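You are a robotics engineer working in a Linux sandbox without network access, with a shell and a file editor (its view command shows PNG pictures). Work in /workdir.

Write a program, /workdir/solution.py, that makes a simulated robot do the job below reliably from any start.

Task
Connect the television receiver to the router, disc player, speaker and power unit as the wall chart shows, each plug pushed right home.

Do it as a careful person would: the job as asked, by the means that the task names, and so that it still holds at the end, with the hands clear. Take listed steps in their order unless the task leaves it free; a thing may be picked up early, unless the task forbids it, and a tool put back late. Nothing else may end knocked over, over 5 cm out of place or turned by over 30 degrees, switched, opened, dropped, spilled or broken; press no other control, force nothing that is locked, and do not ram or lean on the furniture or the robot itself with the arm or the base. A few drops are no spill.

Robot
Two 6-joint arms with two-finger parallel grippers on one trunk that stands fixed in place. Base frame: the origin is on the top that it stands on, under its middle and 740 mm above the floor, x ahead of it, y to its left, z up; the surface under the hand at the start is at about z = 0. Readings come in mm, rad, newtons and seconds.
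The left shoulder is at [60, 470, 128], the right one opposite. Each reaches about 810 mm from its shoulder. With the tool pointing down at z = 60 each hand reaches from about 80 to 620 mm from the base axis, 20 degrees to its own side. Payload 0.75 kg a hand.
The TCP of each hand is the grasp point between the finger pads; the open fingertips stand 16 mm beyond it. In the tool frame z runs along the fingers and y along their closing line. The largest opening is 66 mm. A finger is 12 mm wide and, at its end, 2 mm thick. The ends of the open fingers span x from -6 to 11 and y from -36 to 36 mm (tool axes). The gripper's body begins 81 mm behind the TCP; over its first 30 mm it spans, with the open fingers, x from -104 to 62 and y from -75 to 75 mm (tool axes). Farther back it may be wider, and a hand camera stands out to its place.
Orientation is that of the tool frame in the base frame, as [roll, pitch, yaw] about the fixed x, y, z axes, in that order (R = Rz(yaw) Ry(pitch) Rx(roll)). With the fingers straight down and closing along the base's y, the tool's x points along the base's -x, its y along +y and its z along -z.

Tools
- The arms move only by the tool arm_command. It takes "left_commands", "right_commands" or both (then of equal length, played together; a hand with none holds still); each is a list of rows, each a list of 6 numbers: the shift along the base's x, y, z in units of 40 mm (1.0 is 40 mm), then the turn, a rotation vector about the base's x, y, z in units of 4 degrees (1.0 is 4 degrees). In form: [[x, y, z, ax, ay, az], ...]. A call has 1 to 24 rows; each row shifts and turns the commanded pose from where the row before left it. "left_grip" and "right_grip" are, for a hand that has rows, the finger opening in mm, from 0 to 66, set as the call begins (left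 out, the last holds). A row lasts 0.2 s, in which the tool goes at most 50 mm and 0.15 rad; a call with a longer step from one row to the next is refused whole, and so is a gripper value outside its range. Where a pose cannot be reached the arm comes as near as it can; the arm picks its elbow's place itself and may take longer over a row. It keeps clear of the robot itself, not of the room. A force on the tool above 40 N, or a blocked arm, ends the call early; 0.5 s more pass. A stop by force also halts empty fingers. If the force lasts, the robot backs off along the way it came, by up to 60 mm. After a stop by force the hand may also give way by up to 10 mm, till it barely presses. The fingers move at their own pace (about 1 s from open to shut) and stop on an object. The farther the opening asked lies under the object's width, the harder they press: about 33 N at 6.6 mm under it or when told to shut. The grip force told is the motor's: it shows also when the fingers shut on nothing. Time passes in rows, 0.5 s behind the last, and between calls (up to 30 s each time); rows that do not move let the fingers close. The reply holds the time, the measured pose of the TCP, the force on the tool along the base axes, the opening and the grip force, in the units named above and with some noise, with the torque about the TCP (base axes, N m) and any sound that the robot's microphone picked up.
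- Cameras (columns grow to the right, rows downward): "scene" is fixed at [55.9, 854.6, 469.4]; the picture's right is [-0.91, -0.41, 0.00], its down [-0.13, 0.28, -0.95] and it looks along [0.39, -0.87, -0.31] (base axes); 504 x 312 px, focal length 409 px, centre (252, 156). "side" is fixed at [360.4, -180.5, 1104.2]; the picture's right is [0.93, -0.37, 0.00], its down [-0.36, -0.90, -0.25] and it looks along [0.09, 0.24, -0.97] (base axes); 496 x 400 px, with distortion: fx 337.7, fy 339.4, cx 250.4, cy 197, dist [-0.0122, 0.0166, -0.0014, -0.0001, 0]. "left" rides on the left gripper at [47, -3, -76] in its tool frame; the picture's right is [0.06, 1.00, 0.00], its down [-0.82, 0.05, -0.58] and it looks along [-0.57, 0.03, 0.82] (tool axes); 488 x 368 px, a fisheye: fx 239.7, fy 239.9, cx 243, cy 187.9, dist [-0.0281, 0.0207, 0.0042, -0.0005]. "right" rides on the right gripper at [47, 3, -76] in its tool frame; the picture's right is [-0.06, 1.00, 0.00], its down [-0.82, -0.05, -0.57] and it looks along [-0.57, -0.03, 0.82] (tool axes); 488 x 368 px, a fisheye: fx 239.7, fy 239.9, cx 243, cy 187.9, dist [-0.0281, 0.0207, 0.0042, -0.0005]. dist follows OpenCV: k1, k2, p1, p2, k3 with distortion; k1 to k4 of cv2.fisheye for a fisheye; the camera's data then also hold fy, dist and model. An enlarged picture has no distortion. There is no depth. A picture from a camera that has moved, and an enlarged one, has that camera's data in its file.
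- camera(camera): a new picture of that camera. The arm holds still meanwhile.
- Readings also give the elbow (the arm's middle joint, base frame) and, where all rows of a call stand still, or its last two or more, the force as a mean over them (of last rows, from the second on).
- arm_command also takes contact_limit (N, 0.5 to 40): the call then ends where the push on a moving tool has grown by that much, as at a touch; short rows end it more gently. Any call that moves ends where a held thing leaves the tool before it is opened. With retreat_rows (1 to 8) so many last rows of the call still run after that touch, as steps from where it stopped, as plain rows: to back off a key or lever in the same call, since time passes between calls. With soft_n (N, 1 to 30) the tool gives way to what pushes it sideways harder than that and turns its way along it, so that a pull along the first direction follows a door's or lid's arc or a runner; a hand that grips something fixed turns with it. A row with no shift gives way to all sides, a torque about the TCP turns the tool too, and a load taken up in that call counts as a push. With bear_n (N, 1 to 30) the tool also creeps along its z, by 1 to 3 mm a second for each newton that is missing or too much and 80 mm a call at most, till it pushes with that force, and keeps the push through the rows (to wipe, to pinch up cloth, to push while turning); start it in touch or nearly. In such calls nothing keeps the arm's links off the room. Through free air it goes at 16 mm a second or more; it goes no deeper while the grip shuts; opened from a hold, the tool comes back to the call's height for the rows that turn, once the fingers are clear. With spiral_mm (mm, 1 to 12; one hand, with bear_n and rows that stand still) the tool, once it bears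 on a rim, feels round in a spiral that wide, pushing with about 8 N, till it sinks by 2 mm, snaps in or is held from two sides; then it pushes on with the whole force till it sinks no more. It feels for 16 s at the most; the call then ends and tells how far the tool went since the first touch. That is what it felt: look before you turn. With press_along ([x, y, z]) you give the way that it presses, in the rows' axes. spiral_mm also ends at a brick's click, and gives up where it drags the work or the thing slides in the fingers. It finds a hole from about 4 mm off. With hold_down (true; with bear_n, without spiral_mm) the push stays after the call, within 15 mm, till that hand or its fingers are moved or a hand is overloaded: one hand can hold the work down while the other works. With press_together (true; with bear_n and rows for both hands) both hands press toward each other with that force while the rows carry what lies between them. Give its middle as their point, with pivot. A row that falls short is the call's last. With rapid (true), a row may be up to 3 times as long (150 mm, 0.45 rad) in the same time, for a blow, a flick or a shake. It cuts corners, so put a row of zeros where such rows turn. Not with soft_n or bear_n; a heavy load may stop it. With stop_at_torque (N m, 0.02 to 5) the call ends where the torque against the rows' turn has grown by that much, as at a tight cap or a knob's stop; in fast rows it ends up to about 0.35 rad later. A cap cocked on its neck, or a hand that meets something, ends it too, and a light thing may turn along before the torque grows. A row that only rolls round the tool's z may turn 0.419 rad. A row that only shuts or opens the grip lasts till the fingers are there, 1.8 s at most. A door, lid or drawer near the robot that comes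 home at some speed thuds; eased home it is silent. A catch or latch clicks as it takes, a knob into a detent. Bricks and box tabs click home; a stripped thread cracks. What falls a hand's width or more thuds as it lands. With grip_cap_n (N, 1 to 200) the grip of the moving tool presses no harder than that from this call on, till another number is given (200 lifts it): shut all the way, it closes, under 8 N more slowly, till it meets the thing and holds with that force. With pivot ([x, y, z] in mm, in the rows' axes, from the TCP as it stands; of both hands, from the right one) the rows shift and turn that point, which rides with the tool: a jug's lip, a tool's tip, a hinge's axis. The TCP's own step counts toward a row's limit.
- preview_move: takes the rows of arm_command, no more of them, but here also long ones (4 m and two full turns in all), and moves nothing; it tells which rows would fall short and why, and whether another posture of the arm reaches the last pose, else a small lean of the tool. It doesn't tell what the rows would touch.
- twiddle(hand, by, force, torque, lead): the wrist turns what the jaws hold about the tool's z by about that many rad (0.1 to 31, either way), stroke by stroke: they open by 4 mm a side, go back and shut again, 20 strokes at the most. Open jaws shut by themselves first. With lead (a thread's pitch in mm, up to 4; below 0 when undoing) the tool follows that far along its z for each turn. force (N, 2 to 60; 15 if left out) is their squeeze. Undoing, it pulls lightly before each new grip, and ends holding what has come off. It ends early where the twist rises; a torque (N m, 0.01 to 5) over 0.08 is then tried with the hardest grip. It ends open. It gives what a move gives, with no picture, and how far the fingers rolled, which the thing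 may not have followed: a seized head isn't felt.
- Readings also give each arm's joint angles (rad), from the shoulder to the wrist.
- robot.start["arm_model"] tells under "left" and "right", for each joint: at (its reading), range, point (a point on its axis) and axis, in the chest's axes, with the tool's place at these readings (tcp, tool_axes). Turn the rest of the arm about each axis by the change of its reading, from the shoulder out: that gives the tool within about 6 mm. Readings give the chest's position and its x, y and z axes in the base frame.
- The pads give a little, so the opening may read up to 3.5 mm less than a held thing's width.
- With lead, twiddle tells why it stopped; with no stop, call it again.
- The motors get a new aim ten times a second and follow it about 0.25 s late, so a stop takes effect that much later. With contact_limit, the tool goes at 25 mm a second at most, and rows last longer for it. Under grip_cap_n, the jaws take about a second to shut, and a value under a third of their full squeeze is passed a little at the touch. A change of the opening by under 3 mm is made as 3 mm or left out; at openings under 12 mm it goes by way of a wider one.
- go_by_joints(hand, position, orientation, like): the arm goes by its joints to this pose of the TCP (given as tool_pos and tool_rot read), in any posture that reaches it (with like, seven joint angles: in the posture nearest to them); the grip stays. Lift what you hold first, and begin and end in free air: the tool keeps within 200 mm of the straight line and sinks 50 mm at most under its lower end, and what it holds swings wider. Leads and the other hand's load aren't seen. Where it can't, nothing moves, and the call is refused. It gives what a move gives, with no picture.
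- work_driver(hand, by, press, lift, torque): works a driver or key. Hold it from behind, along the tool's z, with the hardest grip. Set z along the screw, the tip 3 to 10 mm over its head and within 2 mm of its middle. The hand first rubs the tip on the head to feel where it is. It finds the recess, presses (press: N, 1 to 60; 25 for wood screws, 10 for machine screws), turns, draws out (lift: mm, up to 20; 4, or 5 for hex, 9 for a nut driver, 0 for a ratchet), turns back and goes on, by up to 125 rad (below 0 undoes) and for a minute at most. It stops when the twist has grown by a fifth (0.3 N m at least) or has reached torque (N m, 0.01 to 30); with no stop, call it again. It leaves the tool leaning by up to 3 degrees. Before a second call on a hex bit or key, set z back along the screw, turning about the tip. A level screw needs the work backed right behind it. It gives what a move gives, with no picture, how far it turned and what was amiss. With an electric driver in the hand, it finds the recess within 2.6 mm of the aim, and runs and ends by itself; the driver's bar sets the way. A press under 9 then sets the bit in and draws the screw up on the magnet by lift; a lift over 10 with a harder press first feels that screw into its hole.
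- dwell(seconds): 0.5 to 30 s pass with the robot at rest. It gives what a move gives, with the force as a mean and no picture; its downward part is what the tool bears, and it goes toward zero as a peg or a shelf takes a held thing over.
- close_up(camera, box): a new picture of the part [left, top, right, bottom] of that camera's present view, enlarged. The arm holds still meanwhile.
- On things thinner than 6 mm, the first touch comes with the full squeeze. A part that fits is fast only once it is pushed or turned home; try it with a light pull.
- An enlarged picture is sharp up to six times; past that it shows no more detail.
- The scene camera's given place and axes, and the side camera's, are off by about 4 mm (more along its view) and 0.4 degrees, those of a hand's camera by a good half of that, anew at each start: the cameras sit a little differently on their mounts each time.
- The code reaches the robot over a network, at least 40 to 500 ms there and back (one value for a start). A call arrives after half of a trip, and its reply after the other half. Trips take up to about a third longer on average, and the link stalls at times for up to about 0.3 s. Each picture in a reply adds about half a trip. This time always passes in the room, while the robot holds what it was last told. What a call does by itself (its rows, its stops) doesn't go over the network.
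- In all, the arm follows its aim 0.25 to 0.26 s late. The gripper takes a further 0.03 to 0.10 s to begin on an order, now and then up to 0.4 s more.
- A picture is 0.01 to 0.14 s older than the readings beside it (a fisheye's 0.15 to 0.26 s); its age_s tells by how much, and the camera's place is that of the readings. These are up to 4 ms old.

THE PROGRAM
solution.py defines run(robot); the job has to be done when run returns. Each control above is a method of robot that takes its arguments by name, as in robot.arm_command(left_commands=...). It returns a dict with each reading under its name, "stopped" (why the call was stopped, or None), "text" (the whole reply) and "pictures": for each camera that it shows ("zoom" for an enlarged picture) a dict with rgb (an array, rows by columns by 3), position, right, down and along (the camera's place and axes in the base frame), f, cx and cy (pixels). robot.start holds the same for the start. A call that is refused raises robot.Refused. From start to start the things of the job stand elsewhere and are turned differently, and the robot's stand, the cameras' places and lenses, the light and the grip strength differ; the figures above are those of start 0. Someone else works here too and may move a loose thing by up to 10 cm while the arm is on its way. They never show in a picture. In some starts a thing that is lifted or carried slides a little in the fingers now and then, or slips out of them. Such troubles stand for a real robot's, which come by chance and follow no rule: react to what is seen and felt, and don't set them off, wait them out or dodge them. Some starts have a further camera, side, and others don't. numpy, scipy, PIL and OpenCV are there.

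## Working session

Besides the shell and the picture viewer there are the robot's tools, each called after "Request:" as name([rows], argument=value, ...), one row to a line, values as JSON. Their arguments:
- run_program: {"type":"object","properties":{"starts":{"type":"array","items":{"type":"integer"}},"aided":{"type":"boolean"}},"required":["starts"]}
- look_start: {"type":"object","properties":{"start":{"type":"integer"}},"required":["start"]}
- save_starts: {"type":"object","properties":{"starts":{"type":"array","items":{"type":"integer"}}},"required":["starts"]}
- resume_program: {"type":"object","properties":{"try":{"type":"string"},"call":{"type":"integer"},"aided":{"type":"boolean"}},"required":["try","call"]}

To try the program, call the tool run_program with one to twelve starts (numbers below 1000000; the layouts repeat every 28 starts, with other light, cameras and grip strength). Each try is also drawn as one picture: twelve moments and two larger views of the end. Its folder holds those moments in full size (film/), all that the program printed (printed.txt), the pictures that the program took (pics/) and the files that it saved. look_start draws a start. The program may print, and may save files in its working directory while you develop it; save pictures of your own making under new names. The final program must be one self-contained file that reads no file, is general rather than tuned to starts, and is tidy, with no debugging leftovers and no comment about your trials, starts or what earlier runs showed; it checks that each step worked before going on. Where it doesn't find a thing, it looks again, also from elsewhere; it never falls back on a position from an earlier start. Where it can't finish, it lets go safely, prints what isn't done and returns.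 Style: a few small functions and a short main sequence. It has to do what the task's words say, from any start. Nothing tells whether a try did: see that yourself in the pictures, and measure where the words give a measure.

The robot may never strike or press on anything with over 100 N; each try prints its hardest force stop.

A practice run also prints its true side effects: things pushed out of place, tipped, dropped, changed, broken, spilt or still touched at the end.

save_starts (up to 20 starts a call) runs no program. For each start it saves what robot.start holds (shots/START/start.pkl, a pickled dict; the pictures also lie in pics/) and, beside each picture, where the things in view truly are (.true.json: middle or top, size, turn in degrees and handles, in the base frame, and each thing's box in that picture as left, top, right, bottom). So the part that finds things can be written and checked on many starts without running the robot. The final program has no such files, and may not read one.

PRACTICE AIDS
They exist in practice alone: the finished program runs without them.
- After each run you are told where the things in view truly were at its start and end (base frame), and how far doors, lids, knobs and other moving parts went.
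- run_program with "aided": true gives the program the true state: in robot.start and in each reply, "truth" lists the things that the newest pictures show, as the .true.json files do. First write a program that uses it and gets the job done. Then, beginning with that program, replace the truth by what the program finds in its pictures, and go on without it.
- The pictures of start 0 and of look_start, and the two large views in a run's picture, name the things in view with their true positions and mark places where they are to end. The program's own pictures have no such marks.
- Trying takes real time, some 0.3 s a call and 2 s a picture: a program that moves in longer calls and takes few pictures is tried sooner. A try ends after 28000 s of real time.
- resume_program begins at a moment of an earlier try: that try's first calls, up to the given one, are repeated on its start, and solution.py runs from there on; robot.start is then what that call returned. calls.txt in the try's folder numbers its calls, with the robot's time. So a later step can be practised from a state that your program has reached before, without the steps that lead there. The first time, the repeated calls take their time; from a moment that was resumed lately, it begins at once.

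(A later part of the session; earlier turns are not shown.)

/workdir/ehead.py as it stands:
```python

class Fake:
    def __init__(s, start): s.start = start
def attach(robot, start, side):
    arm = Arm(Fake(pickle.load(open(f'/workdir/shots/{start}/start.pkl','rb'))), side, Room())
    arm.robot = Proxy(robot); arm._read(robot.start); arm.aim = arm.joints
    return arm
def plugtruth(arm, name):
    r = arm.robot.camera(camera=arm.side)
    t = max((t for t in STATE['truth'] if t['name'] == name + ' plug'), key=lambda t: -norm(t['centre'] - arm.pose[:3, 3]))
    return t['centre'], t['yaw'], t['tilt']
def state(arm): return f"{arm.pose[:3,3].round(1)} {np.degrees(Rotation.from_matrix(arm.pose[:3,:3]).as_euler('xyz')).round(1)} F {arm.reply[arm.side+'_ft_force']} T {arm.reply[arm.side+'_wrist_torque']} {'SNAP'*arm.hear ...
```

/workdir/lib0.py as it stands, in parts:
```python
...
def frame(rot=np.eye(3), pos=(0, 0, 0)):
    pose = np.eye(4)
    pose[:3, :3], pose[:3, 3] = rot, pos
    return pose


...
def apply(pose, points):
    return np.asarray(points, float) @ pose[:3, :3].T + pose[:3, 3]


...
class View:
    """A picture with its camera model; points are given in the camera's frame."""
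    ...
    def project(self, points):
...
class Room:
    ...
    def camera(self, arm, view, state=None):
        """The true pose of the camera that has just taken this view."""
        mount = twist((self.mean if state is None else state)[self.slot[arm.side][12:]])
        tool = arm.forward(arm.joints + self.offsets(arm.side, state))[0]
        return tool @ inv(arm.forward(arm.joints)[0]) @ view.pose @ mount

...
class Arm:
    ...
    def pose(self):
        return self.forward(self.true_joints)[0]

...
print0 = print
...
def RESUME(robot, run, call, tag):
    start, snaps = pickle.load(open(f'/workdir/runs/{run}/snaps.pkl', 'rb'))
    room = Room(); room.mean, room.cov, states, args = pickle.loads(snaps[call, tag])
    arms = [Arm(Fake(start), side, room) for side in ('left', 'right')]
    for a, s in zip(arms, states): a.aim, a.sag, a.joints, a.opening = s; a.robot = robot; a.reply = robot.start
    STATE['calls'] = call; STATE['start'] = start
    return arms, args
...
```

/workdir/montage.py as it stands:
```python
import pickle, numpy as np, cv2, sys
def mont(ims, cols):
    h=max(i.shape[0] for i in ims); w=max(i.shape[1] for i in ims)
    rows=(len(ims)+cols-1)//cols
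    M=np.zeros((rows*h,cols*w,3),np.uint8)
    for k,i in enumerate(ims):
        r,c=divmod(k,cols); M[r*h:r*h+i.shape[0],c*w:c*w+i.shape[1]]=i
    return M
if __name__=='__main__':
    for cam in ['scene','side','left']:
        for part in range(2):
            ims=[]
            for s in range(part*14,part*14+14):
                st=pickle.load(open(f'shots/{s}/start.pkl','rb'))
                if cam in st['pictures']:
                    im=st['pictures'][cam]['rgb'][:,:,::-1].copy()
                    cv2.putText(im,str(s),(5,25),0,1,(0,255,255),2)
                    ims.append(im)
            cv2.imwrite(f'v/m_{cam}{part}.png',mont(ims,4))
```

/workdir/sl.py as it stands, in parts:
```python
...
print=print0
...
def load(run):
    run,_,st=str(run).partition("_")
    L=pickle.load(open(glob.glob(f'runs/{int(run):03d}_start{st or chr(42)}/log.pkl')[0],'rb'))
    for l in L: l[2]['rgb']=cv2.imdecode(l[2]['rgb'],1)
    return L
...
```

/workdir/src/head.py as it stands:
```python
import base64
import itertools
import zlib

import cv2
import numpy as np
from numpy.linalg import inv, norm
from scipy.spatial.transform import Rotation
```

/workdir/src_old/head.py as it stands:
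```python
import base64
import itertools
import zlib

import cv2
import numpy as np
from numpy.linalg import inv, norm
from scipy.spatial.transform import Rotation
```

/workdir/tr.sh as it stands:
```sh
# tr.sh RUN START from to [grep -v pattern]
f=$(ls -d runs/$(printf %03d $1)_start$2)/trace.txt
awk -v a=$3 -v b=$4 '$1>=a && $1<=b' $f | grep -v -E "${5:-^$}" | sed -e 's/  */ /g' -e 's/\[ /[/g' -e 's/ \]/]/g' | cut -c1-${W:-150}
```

View /workdir/v/a.png

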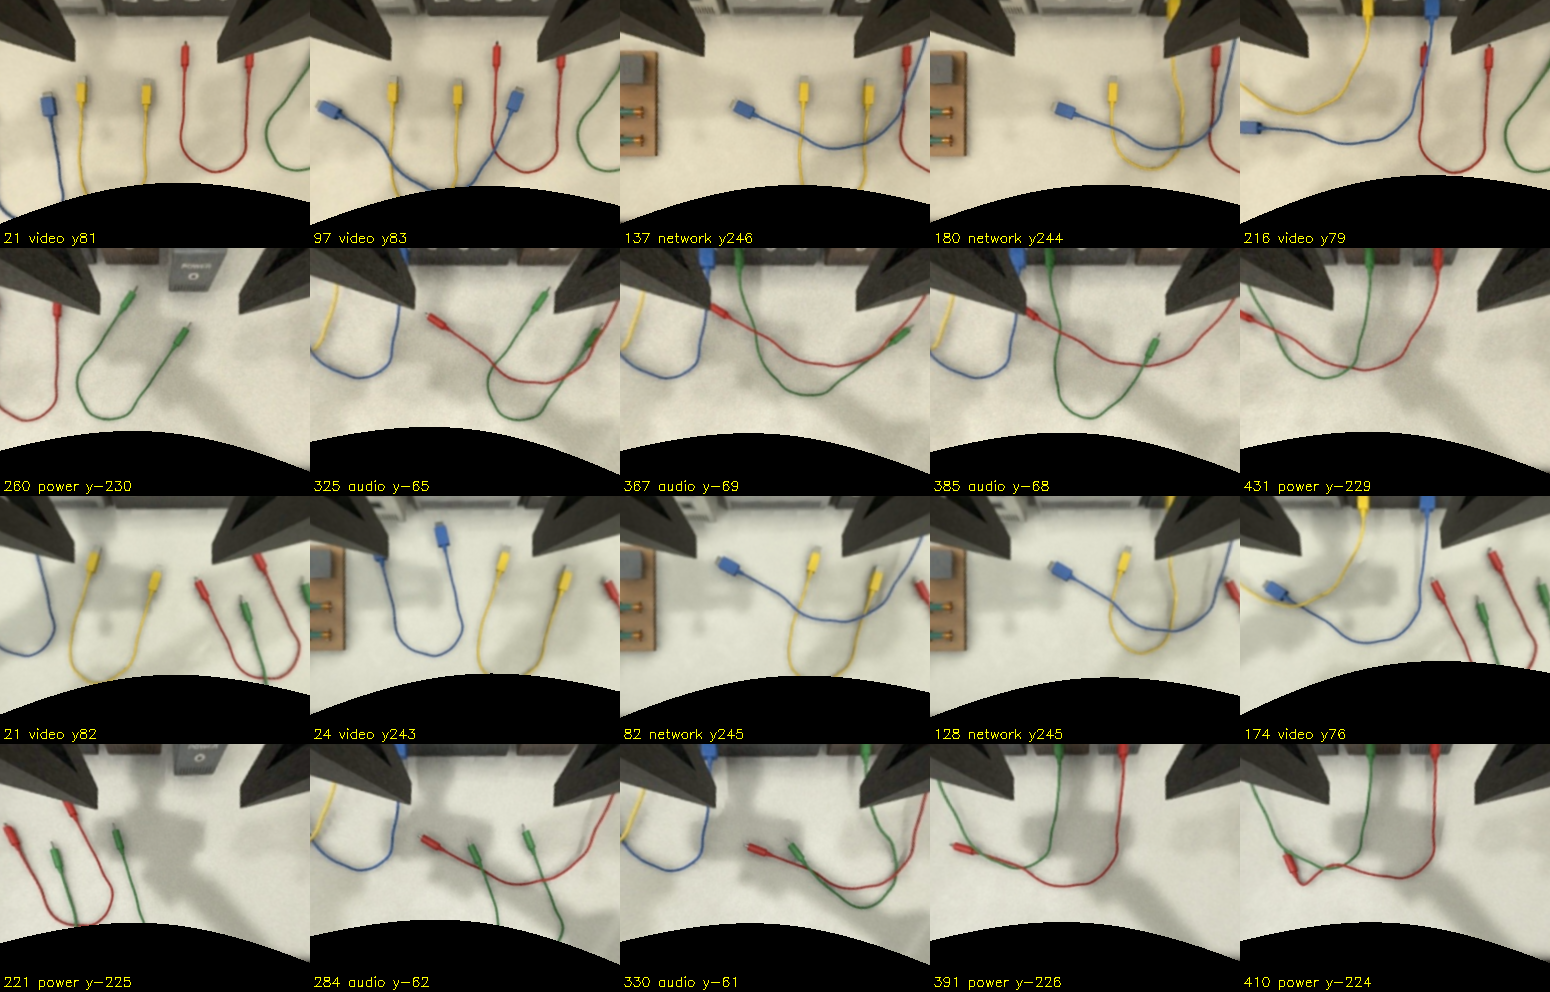

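```bash
cd /workdir; W=170 sh tr.sh 26 1 33 70 "spot|gaps"| sed -e 's/ at \[/ [/' ; echo; W=170 sh tr.sh 26 1 108 135 "spot|gaps" | sed -e 's/ at \[/ [/' | cut -c1-140; W=170 sh tr.sh 26 0 205 220
```

```text
 34 obs left receiver score 0.48 support 974 [-0.6 -0.7 -0.5 -0.1 0.1 -0.2]
 35 held share 0.63 [-1. -1.1 -0.2 -0. 0.6 -0.6] | true-est [3.3 0.4 1.3] yaw 0 tilt 90 vs 91 [426.0, 52.0, 93.0] [87.0, 99.0]
 38 held share 0.62 [-0.3 0.5 -0.3 0.1 0.2 0.1] | true-est [4.7 0.2 1.1] yaw 0 tilt 91 vs 90 [462.0, 28.0, 43.0] [37.0, 49.0]
 39 obs left receiver score 1.00 support 312 [-0.5 -0.1 -0.5 -0.1 0.1 0.]
 40 creep [-3.1 1.6 -0.7]
 41 creep [-3.6 -0.9 0.1]
 42 creep [-2.5 0.1 0.9]
 43 creep [-3.3 0.4 -1.6]
 44 creep [-2.6 -0.7 1.]
 45 creep [-4. 1.2 -2.6]
 45 anchor 0.0 -0.0 [-13. 1.2 -2.6 0.2 -0. -0.]
 46 push 0 [-1. 0. 0.7] [-4.1, 6.3, 0.7] 
 47 push 0 [-0.3 -1.3 0.1] [-6.3, 8.4, 0.4] 
 48 push 3 [-0.1 -1.1 -0.] [-14.2, 12.9, 1.8] 
 49 push 6 [0.1 -1. -0.2] [-12.2, 7.0, 4.9] 
 50 push 9 [0.3 -0.6 -0.6] [-15.1, 2.9, 7.6] 
 54 obs left receiver score 0.68 support 1279 [-0.1 0. 0.2 -0.1 0. -0.]
 55 held share 0.62 [-0.4 0. -0.4 -0. 0. 0.2] | true-est [3.1 0.2 0.6] yaw 0 tilt 91 vs 90 [424.0, 47.0, 106.0] [100.0, 112.0]
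 58 held share 0.62 [0.3 -0.5 0. -0.1 -0.1 0.1] | true-est [3.9 0.3 1.5] yaw 0 tilt 91 vs 90 [462.0, 27.0, 45.0] [38.0, 51.0]
 59 obs left receiver score 1.00 support 312 [-0.3 -0.5 -0.4 -0.1 0.1 -0.1]
 60 creep [-3.5 1.4 -0.1]
 61 creep [-3.4 0.1 0.3]
 61 anchor 0.0 0.0 [-12.4 0.1 0.3 -0.1 0.1 -0.1]
 62 push 0 [-1.5 -0. -1.] [-4.1, 8.1, 0.2] 
 63 push 0 [0. -1.5 -0.4] [-6.0, 8.4, 0.9] 
 64 push 0 [-0.4 -1.6 0.1] [-1.3, -1.2, -0.6] 
 65 push 3 [-0.2 -3.4 0.9] [-2.0, -5.9, -0.5] 
 66 push 6 [-0.1 -4.4 -0.7] [-9.6, 3.9, 2.8] 
 67 push 9 [-0. -2.4 0.5] [-10.5, 2.1, -5.6] 

 110 obs left receiver score 0.63 support 1257 [-0.2 -0.2 -0. -0. 0. -0.]
 111 held share 0.65 [-1.4 -1.3 -0.1 0.4 0.8 -1.2] | true-est [3.7 0. 1.3] yaw -0 tilt 90 vs 91 [423.0, 50.0, 106.0] [100.0, 111.0]
 114 held share 0.63 [-0.1 0.1 -0. -0. 0. 0.2] | true-est [3.6 0.5 0.6] yaw 0 tilt 91 vs 90 [462.0, 29.0, 43.0] [37.0, 50.0]
 115 obs left receiver score 1.00 support 305 [-0. -0.2 -0.3 -0. 0.1 0.]
 116 creep [-2.5 0.8 0.5]
 117 creep [-3.2 1.1 -0.8]
 118 creep [-2.2 -0.5 -0.1]
 118 anchor -0.0 -0.0 [-11.2 -0.5 -0.1 -0. -0.1 -0.]
 119 push 0 [-1.4 -0.2 -0.9] [-4.9, 8.3, -0.5] 
 120 push 3 [0.5 0.1 -0.4] [-6.0, 4.7, 0.2] 
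 121 push 3 [1.4 -0.3 -0.4] [-9.5, 9.9, 1.0] 
 122 push 6 [1.9 -0.3 -0.4] [-13.5, 10.0, 0.7] 
 123 push 9 [2.3 0. -0.7] [-15.8, 10.0, 0.1] 
 125 held share 0.62 [-0.1 0.4 0.2 -0. -0. 0.] | true-est [3.9 0.2 1.2] yaw 0 tilt 91 vs 90 [478.0, 28.0, 45.0] [38.0, 51.0]
 125 anchor 0.1 -0.2 [-6.2 0.1 -0.2 0.1 0.1 0.1]
 126 push 0 [2.7 0.1 -0.4] [-8.9, 9.5, 2.7] 
 127 push 3 [2.8 0.1 -0.4] [-11.3, 9.8, 1.6] 
 128 push 6 [3.7 0.4 -0.5] [-15.4, 9.3, 4.2] 
 129 push 9 [4.5 0.3 -0.5] [-17.8, 9.1, 6.1] 
 130 push 12 [8.6 0.6 -0.4] [-16.4, 4.5, 2.5] SNAP
 134 obs left receiver score 0.71 support 1078 [0.3 0.1 0.2 -0.1 0. -0.]
 135 plug share 0.75 [-0.4 0. 0. -0.5 0.2 0.1] | true-est [4.2 0.3 0.9] yaw 0 tilt 91 vs 90 [484.0, 28.0, 45.0] [38.0, 51.0]
 135 standing out 0.41060998491985856
 208 down [0.2 5. -8. -0.3 -0.4 -0.1] [-12.2, -8.3, 13.5]
 209 gripped 11.7 good 
 212 obs right power unit score 0.75 support 419 [1.1 0.1 -1.1 0.2 0. 0.2]
 213 held share 0.28 [-0.9 -0.9 1.7 -0. 4.6 -1.7] | true-est [3.8 -1.1 -0.9] yaw 2 tilt 89 vs 94 at [426.0, -304.0, 111.0] [104.0, 119.0]
 214 places [0.03 0. 0.03 0. 0. 0.07 0.01 0.01 0.01 0.01 0.01 0.01 0.01 0.01 0.01 0.02 0.02 0.02 0.02 0.02 0.02]
 219 trying again: the power plug isn't seen in the hand
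```

```bash
cd /workdir; cat > e1.py <<'EOF'
def run(robot):
    arm = attach(robot, 0, 'right')
    print0(state(arm), np.degrees(arm.joints))
    v = View(pickle.load(open('/workdir/shots/0/start.pkl','rb'))['pictures']['scene'])
    u, w = v.project(apply(inv(v.pose), arm.pose[:3, 3] + [-40, 0, 30]))
    r = robot.close_up(camera='scene', box=[int(u - 45), int(w - 35), int(u + 45), int(w + 35)])
    r2 = robot.camera(camera='right')
    ims = [cv2.resize((255 * (p['rgb'][:, :, ::-1] / 255.) ** .6).astype(np.uint8), (600, 460)) for p in (r['pictures']['zoom'], r2['pictures']['right'])]
    cv2.imwrite('look.png', np.hstack(ims))
EOF
cat lib0.py ehead.py e1.py > solution.py; for r in 0 1 9; do grep -h " down" runs/026_start$r/trace.txt | sed -e 's/  */ /g' | awk '{printf "%s | ", $0} END {print ""}' | sed -e 's/down//g'; done; for r in 0 1 9; do grep -h -E "creep|PLAN" runs/026_start$r/trace.txt | sed -e 's/  */ /g' -e 's/\[ /[/' | awk '/PLAN/{printf "\n%s %s:", $3, substr($4,3,4); next} {printf " (%s %s", $4, $5}'; done
```

```text
 30  [ 0.7 -1.1 -3.2 0.3 -0.3 0. ] [-8.2, 8.4, 8.8] |  75  [-0.3 -2.7 -1.8 0.2 -0.1 0.1] [-6.7, 5.6, 6.3] |  123  [-0.7 0.7 -0.9 -0.1 -0.3 -0.1] [-6.2, 5.2, 5.2] |  162  [ 0.9 -0.5 -5.4 0.2 0.1 -0.1] [-1.5, -3.0, 13.0] |  208  [ 0.2 5. -8. -0.3 -0.4 -0.1] [-12.2, -8.3, 13.5] |  234  [ 1.6 2. -5.8 -0.2 -0.2 -0.6] [-15.3, -11.2, 17.7] |  282  [-0.2 4.6 -4.2 -0.7 -0.6 -0.5] [-18.9, -9.0, 20.3] |  331  [-4.6 4.3 -5. -0.7 -0.8 0.2] [-6.4, -5.1, 10.6] |  350  [-0.8 2.9 -4.1 -0.3 -0.4 0.1] [-8.9, -10.9, 10.5] |  398  [-2.8 0.8 -3. -0. -0.4 0.4] [-8.4, -9.1, 9.6] | 
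 30  [ 0.5 0.4 -0.3 0. -0.1 -0.4] [-3.2, 4.6, 1.6] |  106  [ 0.4 -0.7 -1.4 0.1 -0.1 0.5] [-3.7, 8.0, 2.6] |  147  [-0.4 0.2 -0. -0.2 0. -0. ] [-2.6, 4.8, 2.1] |  190  [-0.8 0.6 1. -0.1 -0.1 -0.2] [-2.7, 3.4, 2.3] |  225  [ 1.4 0.2 -3.4 0.3 -0. 0.1] [1.2, -5.6, 10.3] |  271  [ 0.4 0.3 -2. -0.2 -0. -0.7] [-3.4, -4.0, 2.3] |  334  [ 1.5 -1. -4. 0.1 -0. -0.1] [-7.3, -3.7, 8.2] |  376  [-0.6 0.3 -0.7 -0.1 -0.3 -0.2] [0.6, 3.0, 6.7] |  393  [ 1.4 -0.9 -3.9 0.2 -0.1 -0.1] [-9.7, -9.2, 10.9] |  439  [-1.7 -4.4 -3.5 0.3 -0.4 0.2] [-2.5, -7.5, 5.8] | 
 32  [-1.9 -1.9 -1.2 -0.1 0.1 -0.1] [-5.8, 2.2, 3.8] |  91  [-1.1 -3.8 -0.9 0.3 -0.3 -0.2] [-7.2, 8.5, 8.9] |  136  [-0.4 0.5 -0.7 0.1 0.1 0.1] [-5.4, 4.8, 5.1] |  184  [ 0.1 -1. -3.9 0.2 -0.1 0.3] [-2.0, -4.0, 7.4] |  230  [-0.7 -1.5 0.1 -0.1 0. -0.1] [-5.0, -4.4, 3.1] |  294  [ 1. 0.7 -2.3 -0.1 0.1 0.2] [-8.3, -6.4, 7.4] |  341  [-1.2 -0.3 -1. -0.1 -0.2 -0.1] [-3.1, -4.7, 3.8] |  400  [ 0.9 -0.2 -0.7 0. 0.3 -0.1] [-4.7, -4.9, 2.4] |  419  [ 0.5 0.7 -1.2 -0.3 -0.2 0.1] [-5.8, -8.1, 6.6] | 

video rece: (1.7 -0.6] (-1.7 0.8] (0.4 -0.8] (1. 0.6] (-1.8 0.3] (1.3 0.2]
network rout: (-1.1 0. (0.8 -1.7] (0.7 0.7] (-0.4 -0.
network rece: (-0.1 -0.7] (-0.1 -1. (0.5 0.9] (-0.5 -1. (-0.2 1. (1.2 -1.6]
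video disc: (-2. 0.5] (2.4 0.2] (0.4 -0.7] (-0.4 0.6] (-0.7 -0.7] (0.3 1.1]
power powe:
power powe: (0.9 1. (0.4 0.7] (-1.6 -0.2] (1.5 -0. (-0.7 -1. (1. 0.4]
audio spea: (1.1 0.1] (-0.6 -1.1] (0.3 0.8] (0.1 1. (0.6 -0.4] (-1.6 0.5]
audio rece:
audio rece: (0.8 1.7] (0.2 -1.5] (-0. -0.7] (-0.5 0.7] (-0.1 -0.2]
power rece: (-0.4 0.4] (1.3 0.1] (-0.2 -0.2]
video rece: (1.6 -0.7] (-0.9 0.1] (0.1 0.9] (0.4 -1.6] (-0.7 1. (1.2 -2.6] (1.4 -0.1] (0.1 0.3] (0.8 -1. (-0.2 -0.6] (-0. 1.3] (0.2 -0.
video rece: (0.8 0.5] (1.1 -0.8] (-0.5 -0.1]
network rece: (-0.4 -1. (-0.5 -0.1]
network rout: (0.7 -0.2] (0.1 -0.4]
video disc: (-0.1 -1.4] (-0.3 0.3]
power powe: (-0.6 -0.3] (0.4 0.2]
audio rece: (0.7 0.1] (-0.2 -0.
audio spea:
audio spea: (-0.1 -0.6] (-0.2 -0.8] (2.1 0.2] (-1.9 0.7] (0.5 -0.6] (0.3 -0.7]
power rece: (-0.1 0.1] (-0.8 0.8] (-0.1 -0.9] (0.4 -0.3]
video rece: (-1.1 0.2] (0.1 0.7] (1.8 -0.2] (-0.8 0.6] (-0.1 -0.4] (-0.2 0.8] (-0.3 0.2]
network rece: (0.2 0.4] (-1.8 -0.4] (1.3 -0.4] (0.8 0.2] (-2.5 1.3] (-0.3 -0.3]
network rout: (-0.1 -0.5] (0.9 -0.1] (-0.9 -0.3] (-0.2 1.1] (0.2 0.6] (-1.1 -0.7]
video disc: (-0.7 -0.3] (1.5 -0.7] (-1.8 0.5] (1.2 -0.9] (-0.9 1. (0.4 -0.6]
power powe: (-0.3 0.9] (-0.9 -1.9] (-0. 1.2] (0.1 -1.4] (0.7 0.2] (-0.2 0.6]
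audio spea: (0.4 -0.2] (2.3 0.1] (-2.4 -0. (-0. 0.4]
audio rece: (1.3 0.4] (-1.5 -0.1] (2. -1.1] (0.5 1.4] (-0.8 0.8] (-0.9 -0.9]
power rece:
power rece: (0.4 -0. (1.7 0.5] (-1.7 -1.1] (-1.6 -0.2] (1.1 0.2] (0.1 0.8]
```

Request:
resume_program(try="026_start0", call=208)

```text
start 0: the program ran to its end; ended at 333 s after 2 calls; force stops 0; side effects: none; picture: runs/027_start0/film.png
truly, at the start (base frame, mm): network lead middle [310.0, 122.0, 3.0]; network plug middle [434.0, 150.0, 7.0], turned -102.0 degrees; network plug middle [413.0, 48.0, 7.0], turned -102.0 degrees; video lead middle [229.0, 203.0, 4.0]; video plug middle [350.0, 227.0, 6.0], turned -104.0 degrees; video plug middle [330.0, 125.0, 6.0], turned -104.0 degrees; audio lead middle [277.0, -200.0, 4.0]; audio plug middle [385.0, -133.0, 6.0], turned -84.0 degrees; audio plug middle [400.0, -237.0, 6.0], turned -83.0 degrees; power lead middle [322.0, -117.0, 3.0]; power plug middle [438.0, -68.0, 7.0], turned -92.0 degrees; power plug middle [434.0, -172.0, 7.0], turned -92.0 degrees; speaker middle [574.0, -192.0, 85.0], turned -90.0 degrees; receiver middle [574.0, 5.0, 45.0], turned -90.0 degrees; disc player middle [574.0, 238.0, 43.0], turned -90.0 degrees; power unit middle [574.0, -282.0, 45.0], turned -90.0 degrees
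truly, at the end (base frame, mm): network lead middle [390.0, 245.0, 22.0]; network plug middle [486.0, 372.0, 45.0], turned -89.0 degrees; network plug middle [486.0, 118.0, 45.0], turned -90.0 degrees; video lead middle [376.0, 112.0, 22.0]; video plug middle [483.0, 197.0, 44.0], turned -90.0 degrees; video plug middle [484.0, 28.0, 45.0], turned -90.0 degrees; audio lead middle [277.0, -200.0, 4.0]; audio plug middle [385.0, -133.0, 6.0], turned -84.0 degrees; audio plug middle [400.0, -237.0, 6.0], turned -83.0 degrees; power lead middle [322.0, -117.0, 3.0]; power plug middle [438.0, -68.0, 7.0], turned -92.0 degrees; power plug middle [434.0, -172.0, 7.0], turned -92.0 degrees; speaker middle [574.0, -192.0, 85.0], turned -90.0 degrees; power unit middle [574.0, -282.0, 45.0], turned -90.0 degrees; receiver middle [574.0, 5.0, 45.0], turned -90.0 degrees; copper-ended battery middle [295.0, 475.0, 13.0], turned -90.0 degrees
[ 416.5 -176.2   15.1] [177.5  44.2 173.9] F [-12.5, -8.6, 13.1] T [0.01, 0.11, -0.02]  [ 54.06  22.63 115.64 -71.92  37.79 117.45]
```

View /workdir/runs/027_start0/look.png

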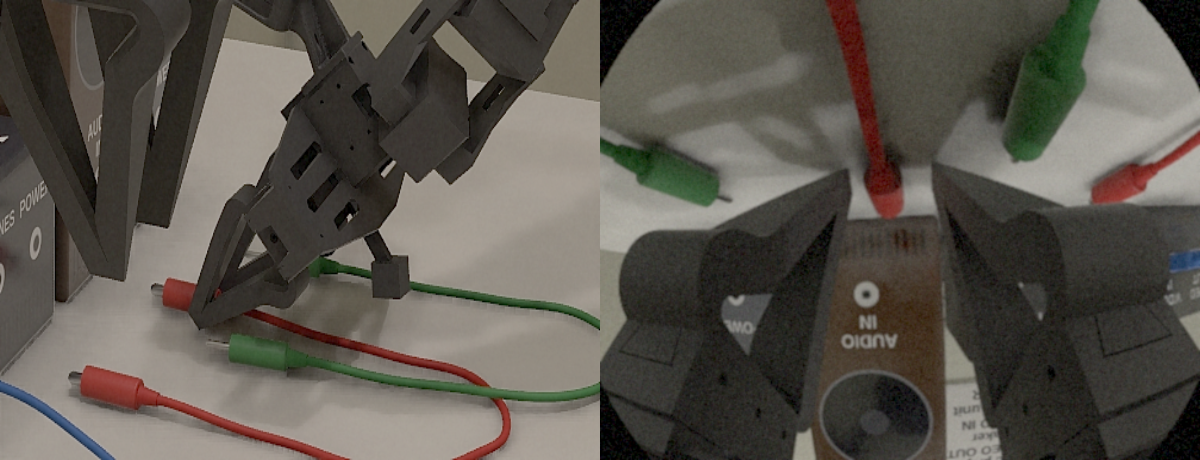

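```bash
cd /workdir; for r in 0 1 9; do grep -h -E "plug share|down|PLAN" runs/026_start$r/trace.txt | sed -e 's/  */ /g' -e 's/\[ /[/g' -e 's/ \]/]/g' | awk '/PLAN/{p=1; nm=substr($3,1,3); next} p&&/plug share/{match($0,/true-est \[[^]]*\]/); e=substr($0,RSTART+9,RLENGTH-9); p=0; next} /down/{printf "%s %s dz=%s Fz=%s | ", nm, e, $5, $NF} END{print "\n"}'; done; cat > q.py <<'EOF'
from sl import *
class R: start={}
for call,tag in [k for k in pickle.load(open('runs/026_start0/snaps.pkl','rb'))[1] if k[1]=='connect'][:5:2]:
    arms,args=RESUME(R(),'026_start0',call,tag)
    for a in arms: print(call,a.side,np.degrees(a.room.mean[a.room.slot[a.side]][:12]).round(1), a.room.mean[a.room.slot[a.side]][12:].round(3), np.sqrt(np.diag(a.room.cov))[a.room.slot[a.side]][12:15])
EOF
python q.py
```

```text
vid [2.2 0.6 3.5] dz=-3.2 Fz=8.8] | net [4.5 -0.1 1.] dz=-1.8 Fz=6.3] | net [1.7 -1.4 0.8] dz=-0.9 Fz=5.2] | vid [2.2 0.8 2.7] dz=-5.4 Fz=13.0] | pow [4.3 2.2 3.6] dz=-8. Fz=13.5] | pow [1.4 0.9 1.8] dz=-5.8 Fz=17.7] | aud [2.7 0.9 0.9] dz=-4.2 Fz=20.3] | aud [2.5 0.7 1.2] dz=-5. Fz=10.6] | aud [3.3 1.6 0.4] dz=-4.1 Fz=10.5] | pow [1.4 0.5 1.5] dz=-3. Fz=9.6] | 

vid [4.4 0.4 1.5] dz=-0.3 Fz=1.6] | vid [3.7 0.6 0.5] dz=-1.4 Fz=2.6] | net [4. 0.2 0.5] dz=-0. Fz=2.1] | net [4.1 0.2 0.5] dz=1. Fz=2.3] | vid [2.8 -2.5 2.] dz=-3.4 Fz=10.3] | pow [3.8 -0.3 1.3] dz=-2. Fz=2.3] | aud [3.5 1.2 1.7] dz=-4. Fz=8.2] | aud [4.8 0.7 0.9] dz=-0.7 Fz=6.7] | aud [3.6 1.1 1.6] dz=-3.9 Fz=10.9] | pow [4.9 0. 2.5] dz=-3.5 Fz=5.8] | 

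vid [-3.3 -2.2 2.5] dz=-1.2 Fz=3.8] | net [-1.4 -1.9 1.1] dz=-0.9 Fz=8.9] | net [-2.1 -3. 1.] dz=-0.7 Fz=5.1] | vid [-2.4 -3.7 2.4] dz=-3.9 Fz=7.4] | pow [-3.3 -2.5 1.9] dz=0.1 Fz=3.1] | aud [-5.4 -3.2 0.7] dz=-2.3 Fz=7.4] | aud [-3. -2.8 0.2] dz=-1. Fz=3.8] | pow [-2.7 -2.1 1.3] dz=-0.7 Fz=2.4] | pow [-3.7 -3. 0.7] dz=-1.2 Fz=6.6] | 

18 left [-0.2 -0.   0.2  1.2 -0.2 -0.1  0.   0.   0.  -0.  -0.  -0. ] [ 0.13 -0.73  1.47  0.    0.    0.  ] [1.04 1.16 1.02]
18 right [ 0.8 -0.1 -0.2 -1.6  0.2 -1.7 -0.   0.   0.   0.  -0.  -0. ] [ 0.09 -0.01  0.61  0.    0.    0.  ] [1.07 1.13 1.04]
113 left [-0.3 -0.3  0.3  1.2 -0.2 -0.4  0.   0.1  0.1 -0.   0.  -0. ] [-0.37 -1.31  2.5   0.01  0.    0.  ] [0.89 0.65 0.83]
113 right [ 0.8 -0.  -0.2 -1.6  0.2 -1.6 -0.   0.   0.   0.  -0.   0. ] [0.61 0.01 0.6  0.   0.   0.  ] [1.   1.13 1.04]
193 left [-0.3 -0.4  0.4  1.2 -0.3 -0.3 -0.   0.   0.1  0.   0.  -0. ] [-0.6  -1.21  2.26  0.01  0.    0.  ] [0.79 0.58 0.77]
193 right [ 0.8 -0.  -0.2 -1.6  0.2 -1.6 -0.   0.   0.   0.  -0.   0. ] [0.52 0.01 0.62 0.   0.   0.  ] [0.95 1.13 1.04]
```

```bash
cd /workdir; cat > q.py <<'EOF'
from sl import *
ims=[]
for s in (0,1,9,13):
    st=pickle.load(open(f'shots/{s}/start.pkl','rb'))
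    for side in('left',):
        p=st['pictures'][side]; im=(255*(p['rgb'][:,:,::-1]/255.)**.6).astype(np.uint8).copy()
        v=View(p); tool=frame(Rotation.from_euler('xyz',st[side+'_tool_rot']).as_matrix(),st[side+'_tool_pos'])
        M=inv(tool)@v.pose; print(s,M[:3,3].round(1),p['f'],p['cx'],p['cy'])
        im=cv2.resize(im[120:300,120:370],None,None,2.6,2.6,cv2.INTER_CUBIC)
        for x in(-6,6):
            for y in(-35,-33,33,35):
                u,w=v.project(apply(inv(M),[x,y,16])); cv2.circle(im,(int((u+.5-120)*2.6),int((w+.5-120)*2.6)),2,(255,0,255),-1)
        ims.append(im)
cv2.imwrite('v/a.png',mont(ims,2))
EOF
python q.py
```

```text
0 [ 47.7  -3.3 -75.8] 239.7 243.0 187.9
1 [ 46.5  -2.9 -76. ] 239.7 243.0 187.9
9 [ 46.5  -2.8 -76.1] 239.7 243.0 187.9
13 [ 46.9  -2.5 -76. ] 239.7 243.0 187.9
```

View /workdir/v/a.png

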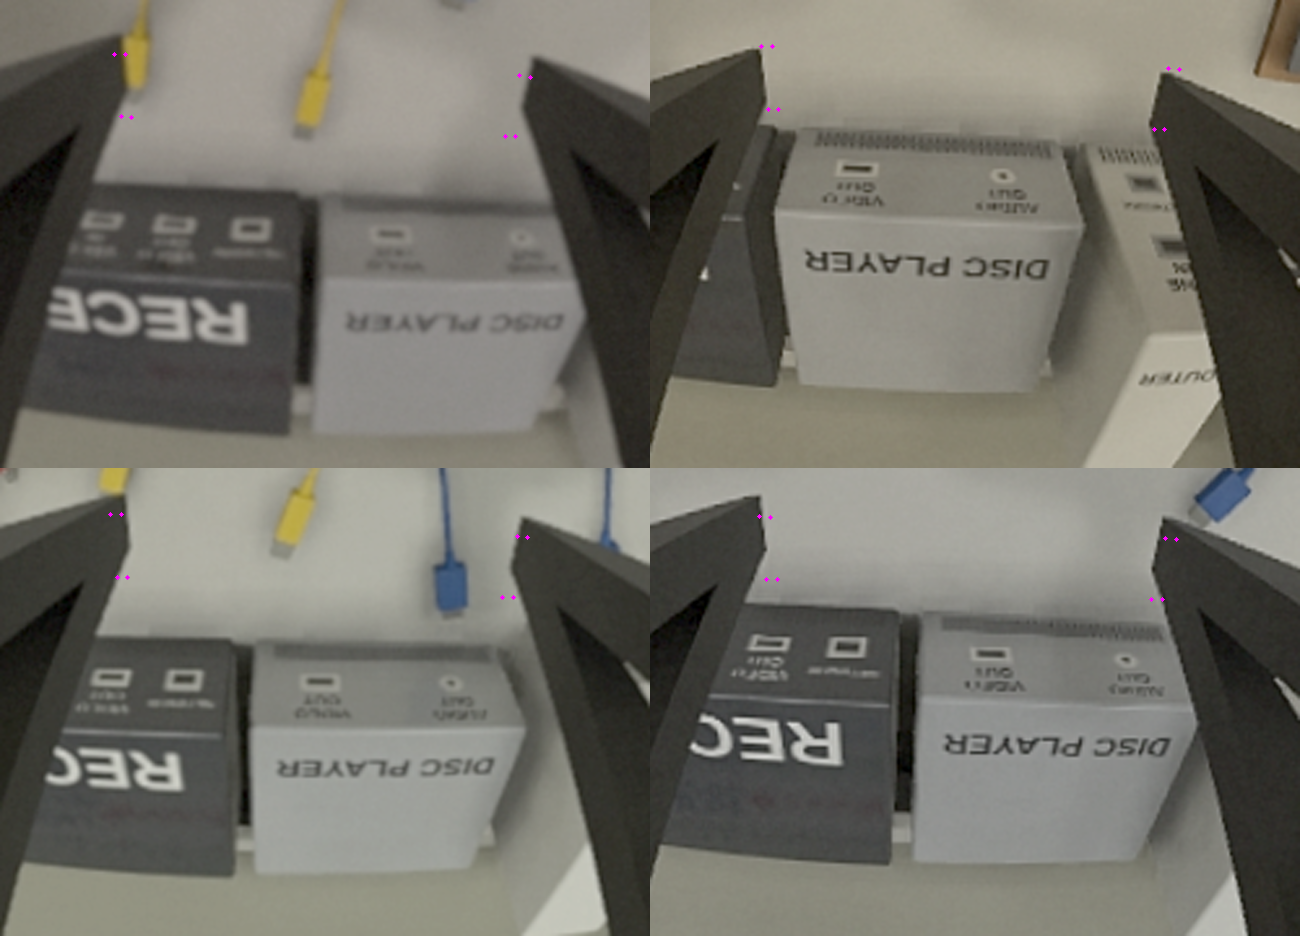

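```bash
cd /workdir; ls; cat build.sh; wc -l src/*.py dbg.py; ls runs 2>/dev/null | tail -5
```

```text
build.sh
calib_face.py
calib_face2.py
calib_face3.py
calib_plug.py
calib_plug2.py
calib_size.py
calib_words.py
cam0.py
dbg.py
e1.py
ehead.py
errs.py
ex_head.py
faceavg.pkl
facefits.pkl
facefits2.pkl
geo.py
held1.pkl
ident.py
ident2.py
ident3.pkl
ident3.py
ident3fit.pkl
iksurvey.py
kin0.py
lag.py
lay.py
layplot.py
lib0.py
maps.py
montage.py
pics
plugfits.pkl
q.py
rect0.py
runs
shots
showlog.py
sl.py
sm.py
solution.py
src
src_old
start0
survey3.pkl
t1.py
t2.py
t3.py
t4.py
tcommon.py
tf.py
tr.sh
ts.py
tspot.py
v
words.txt
cat src/head.py src/[a-y]_*.py dbg.py > lib0.py; cp lib0.py solution.py; python -c "import solution"
   66 src/a_geometry.py
  110 src/b_faces.py
  110 src/c_fit.py
  140 src/d_plugs.py
  116 src/e_room.py
  183 src/f_arm.py
  129 src/g_look.py
  103 src/h_plan.py
   10 src/head.py
  192 src/i_hand.py
   76 src/j_job.py
   56 dbg.py
 1291 total
025_start1
026_start0
026_start1
026_start9
027_start0
```

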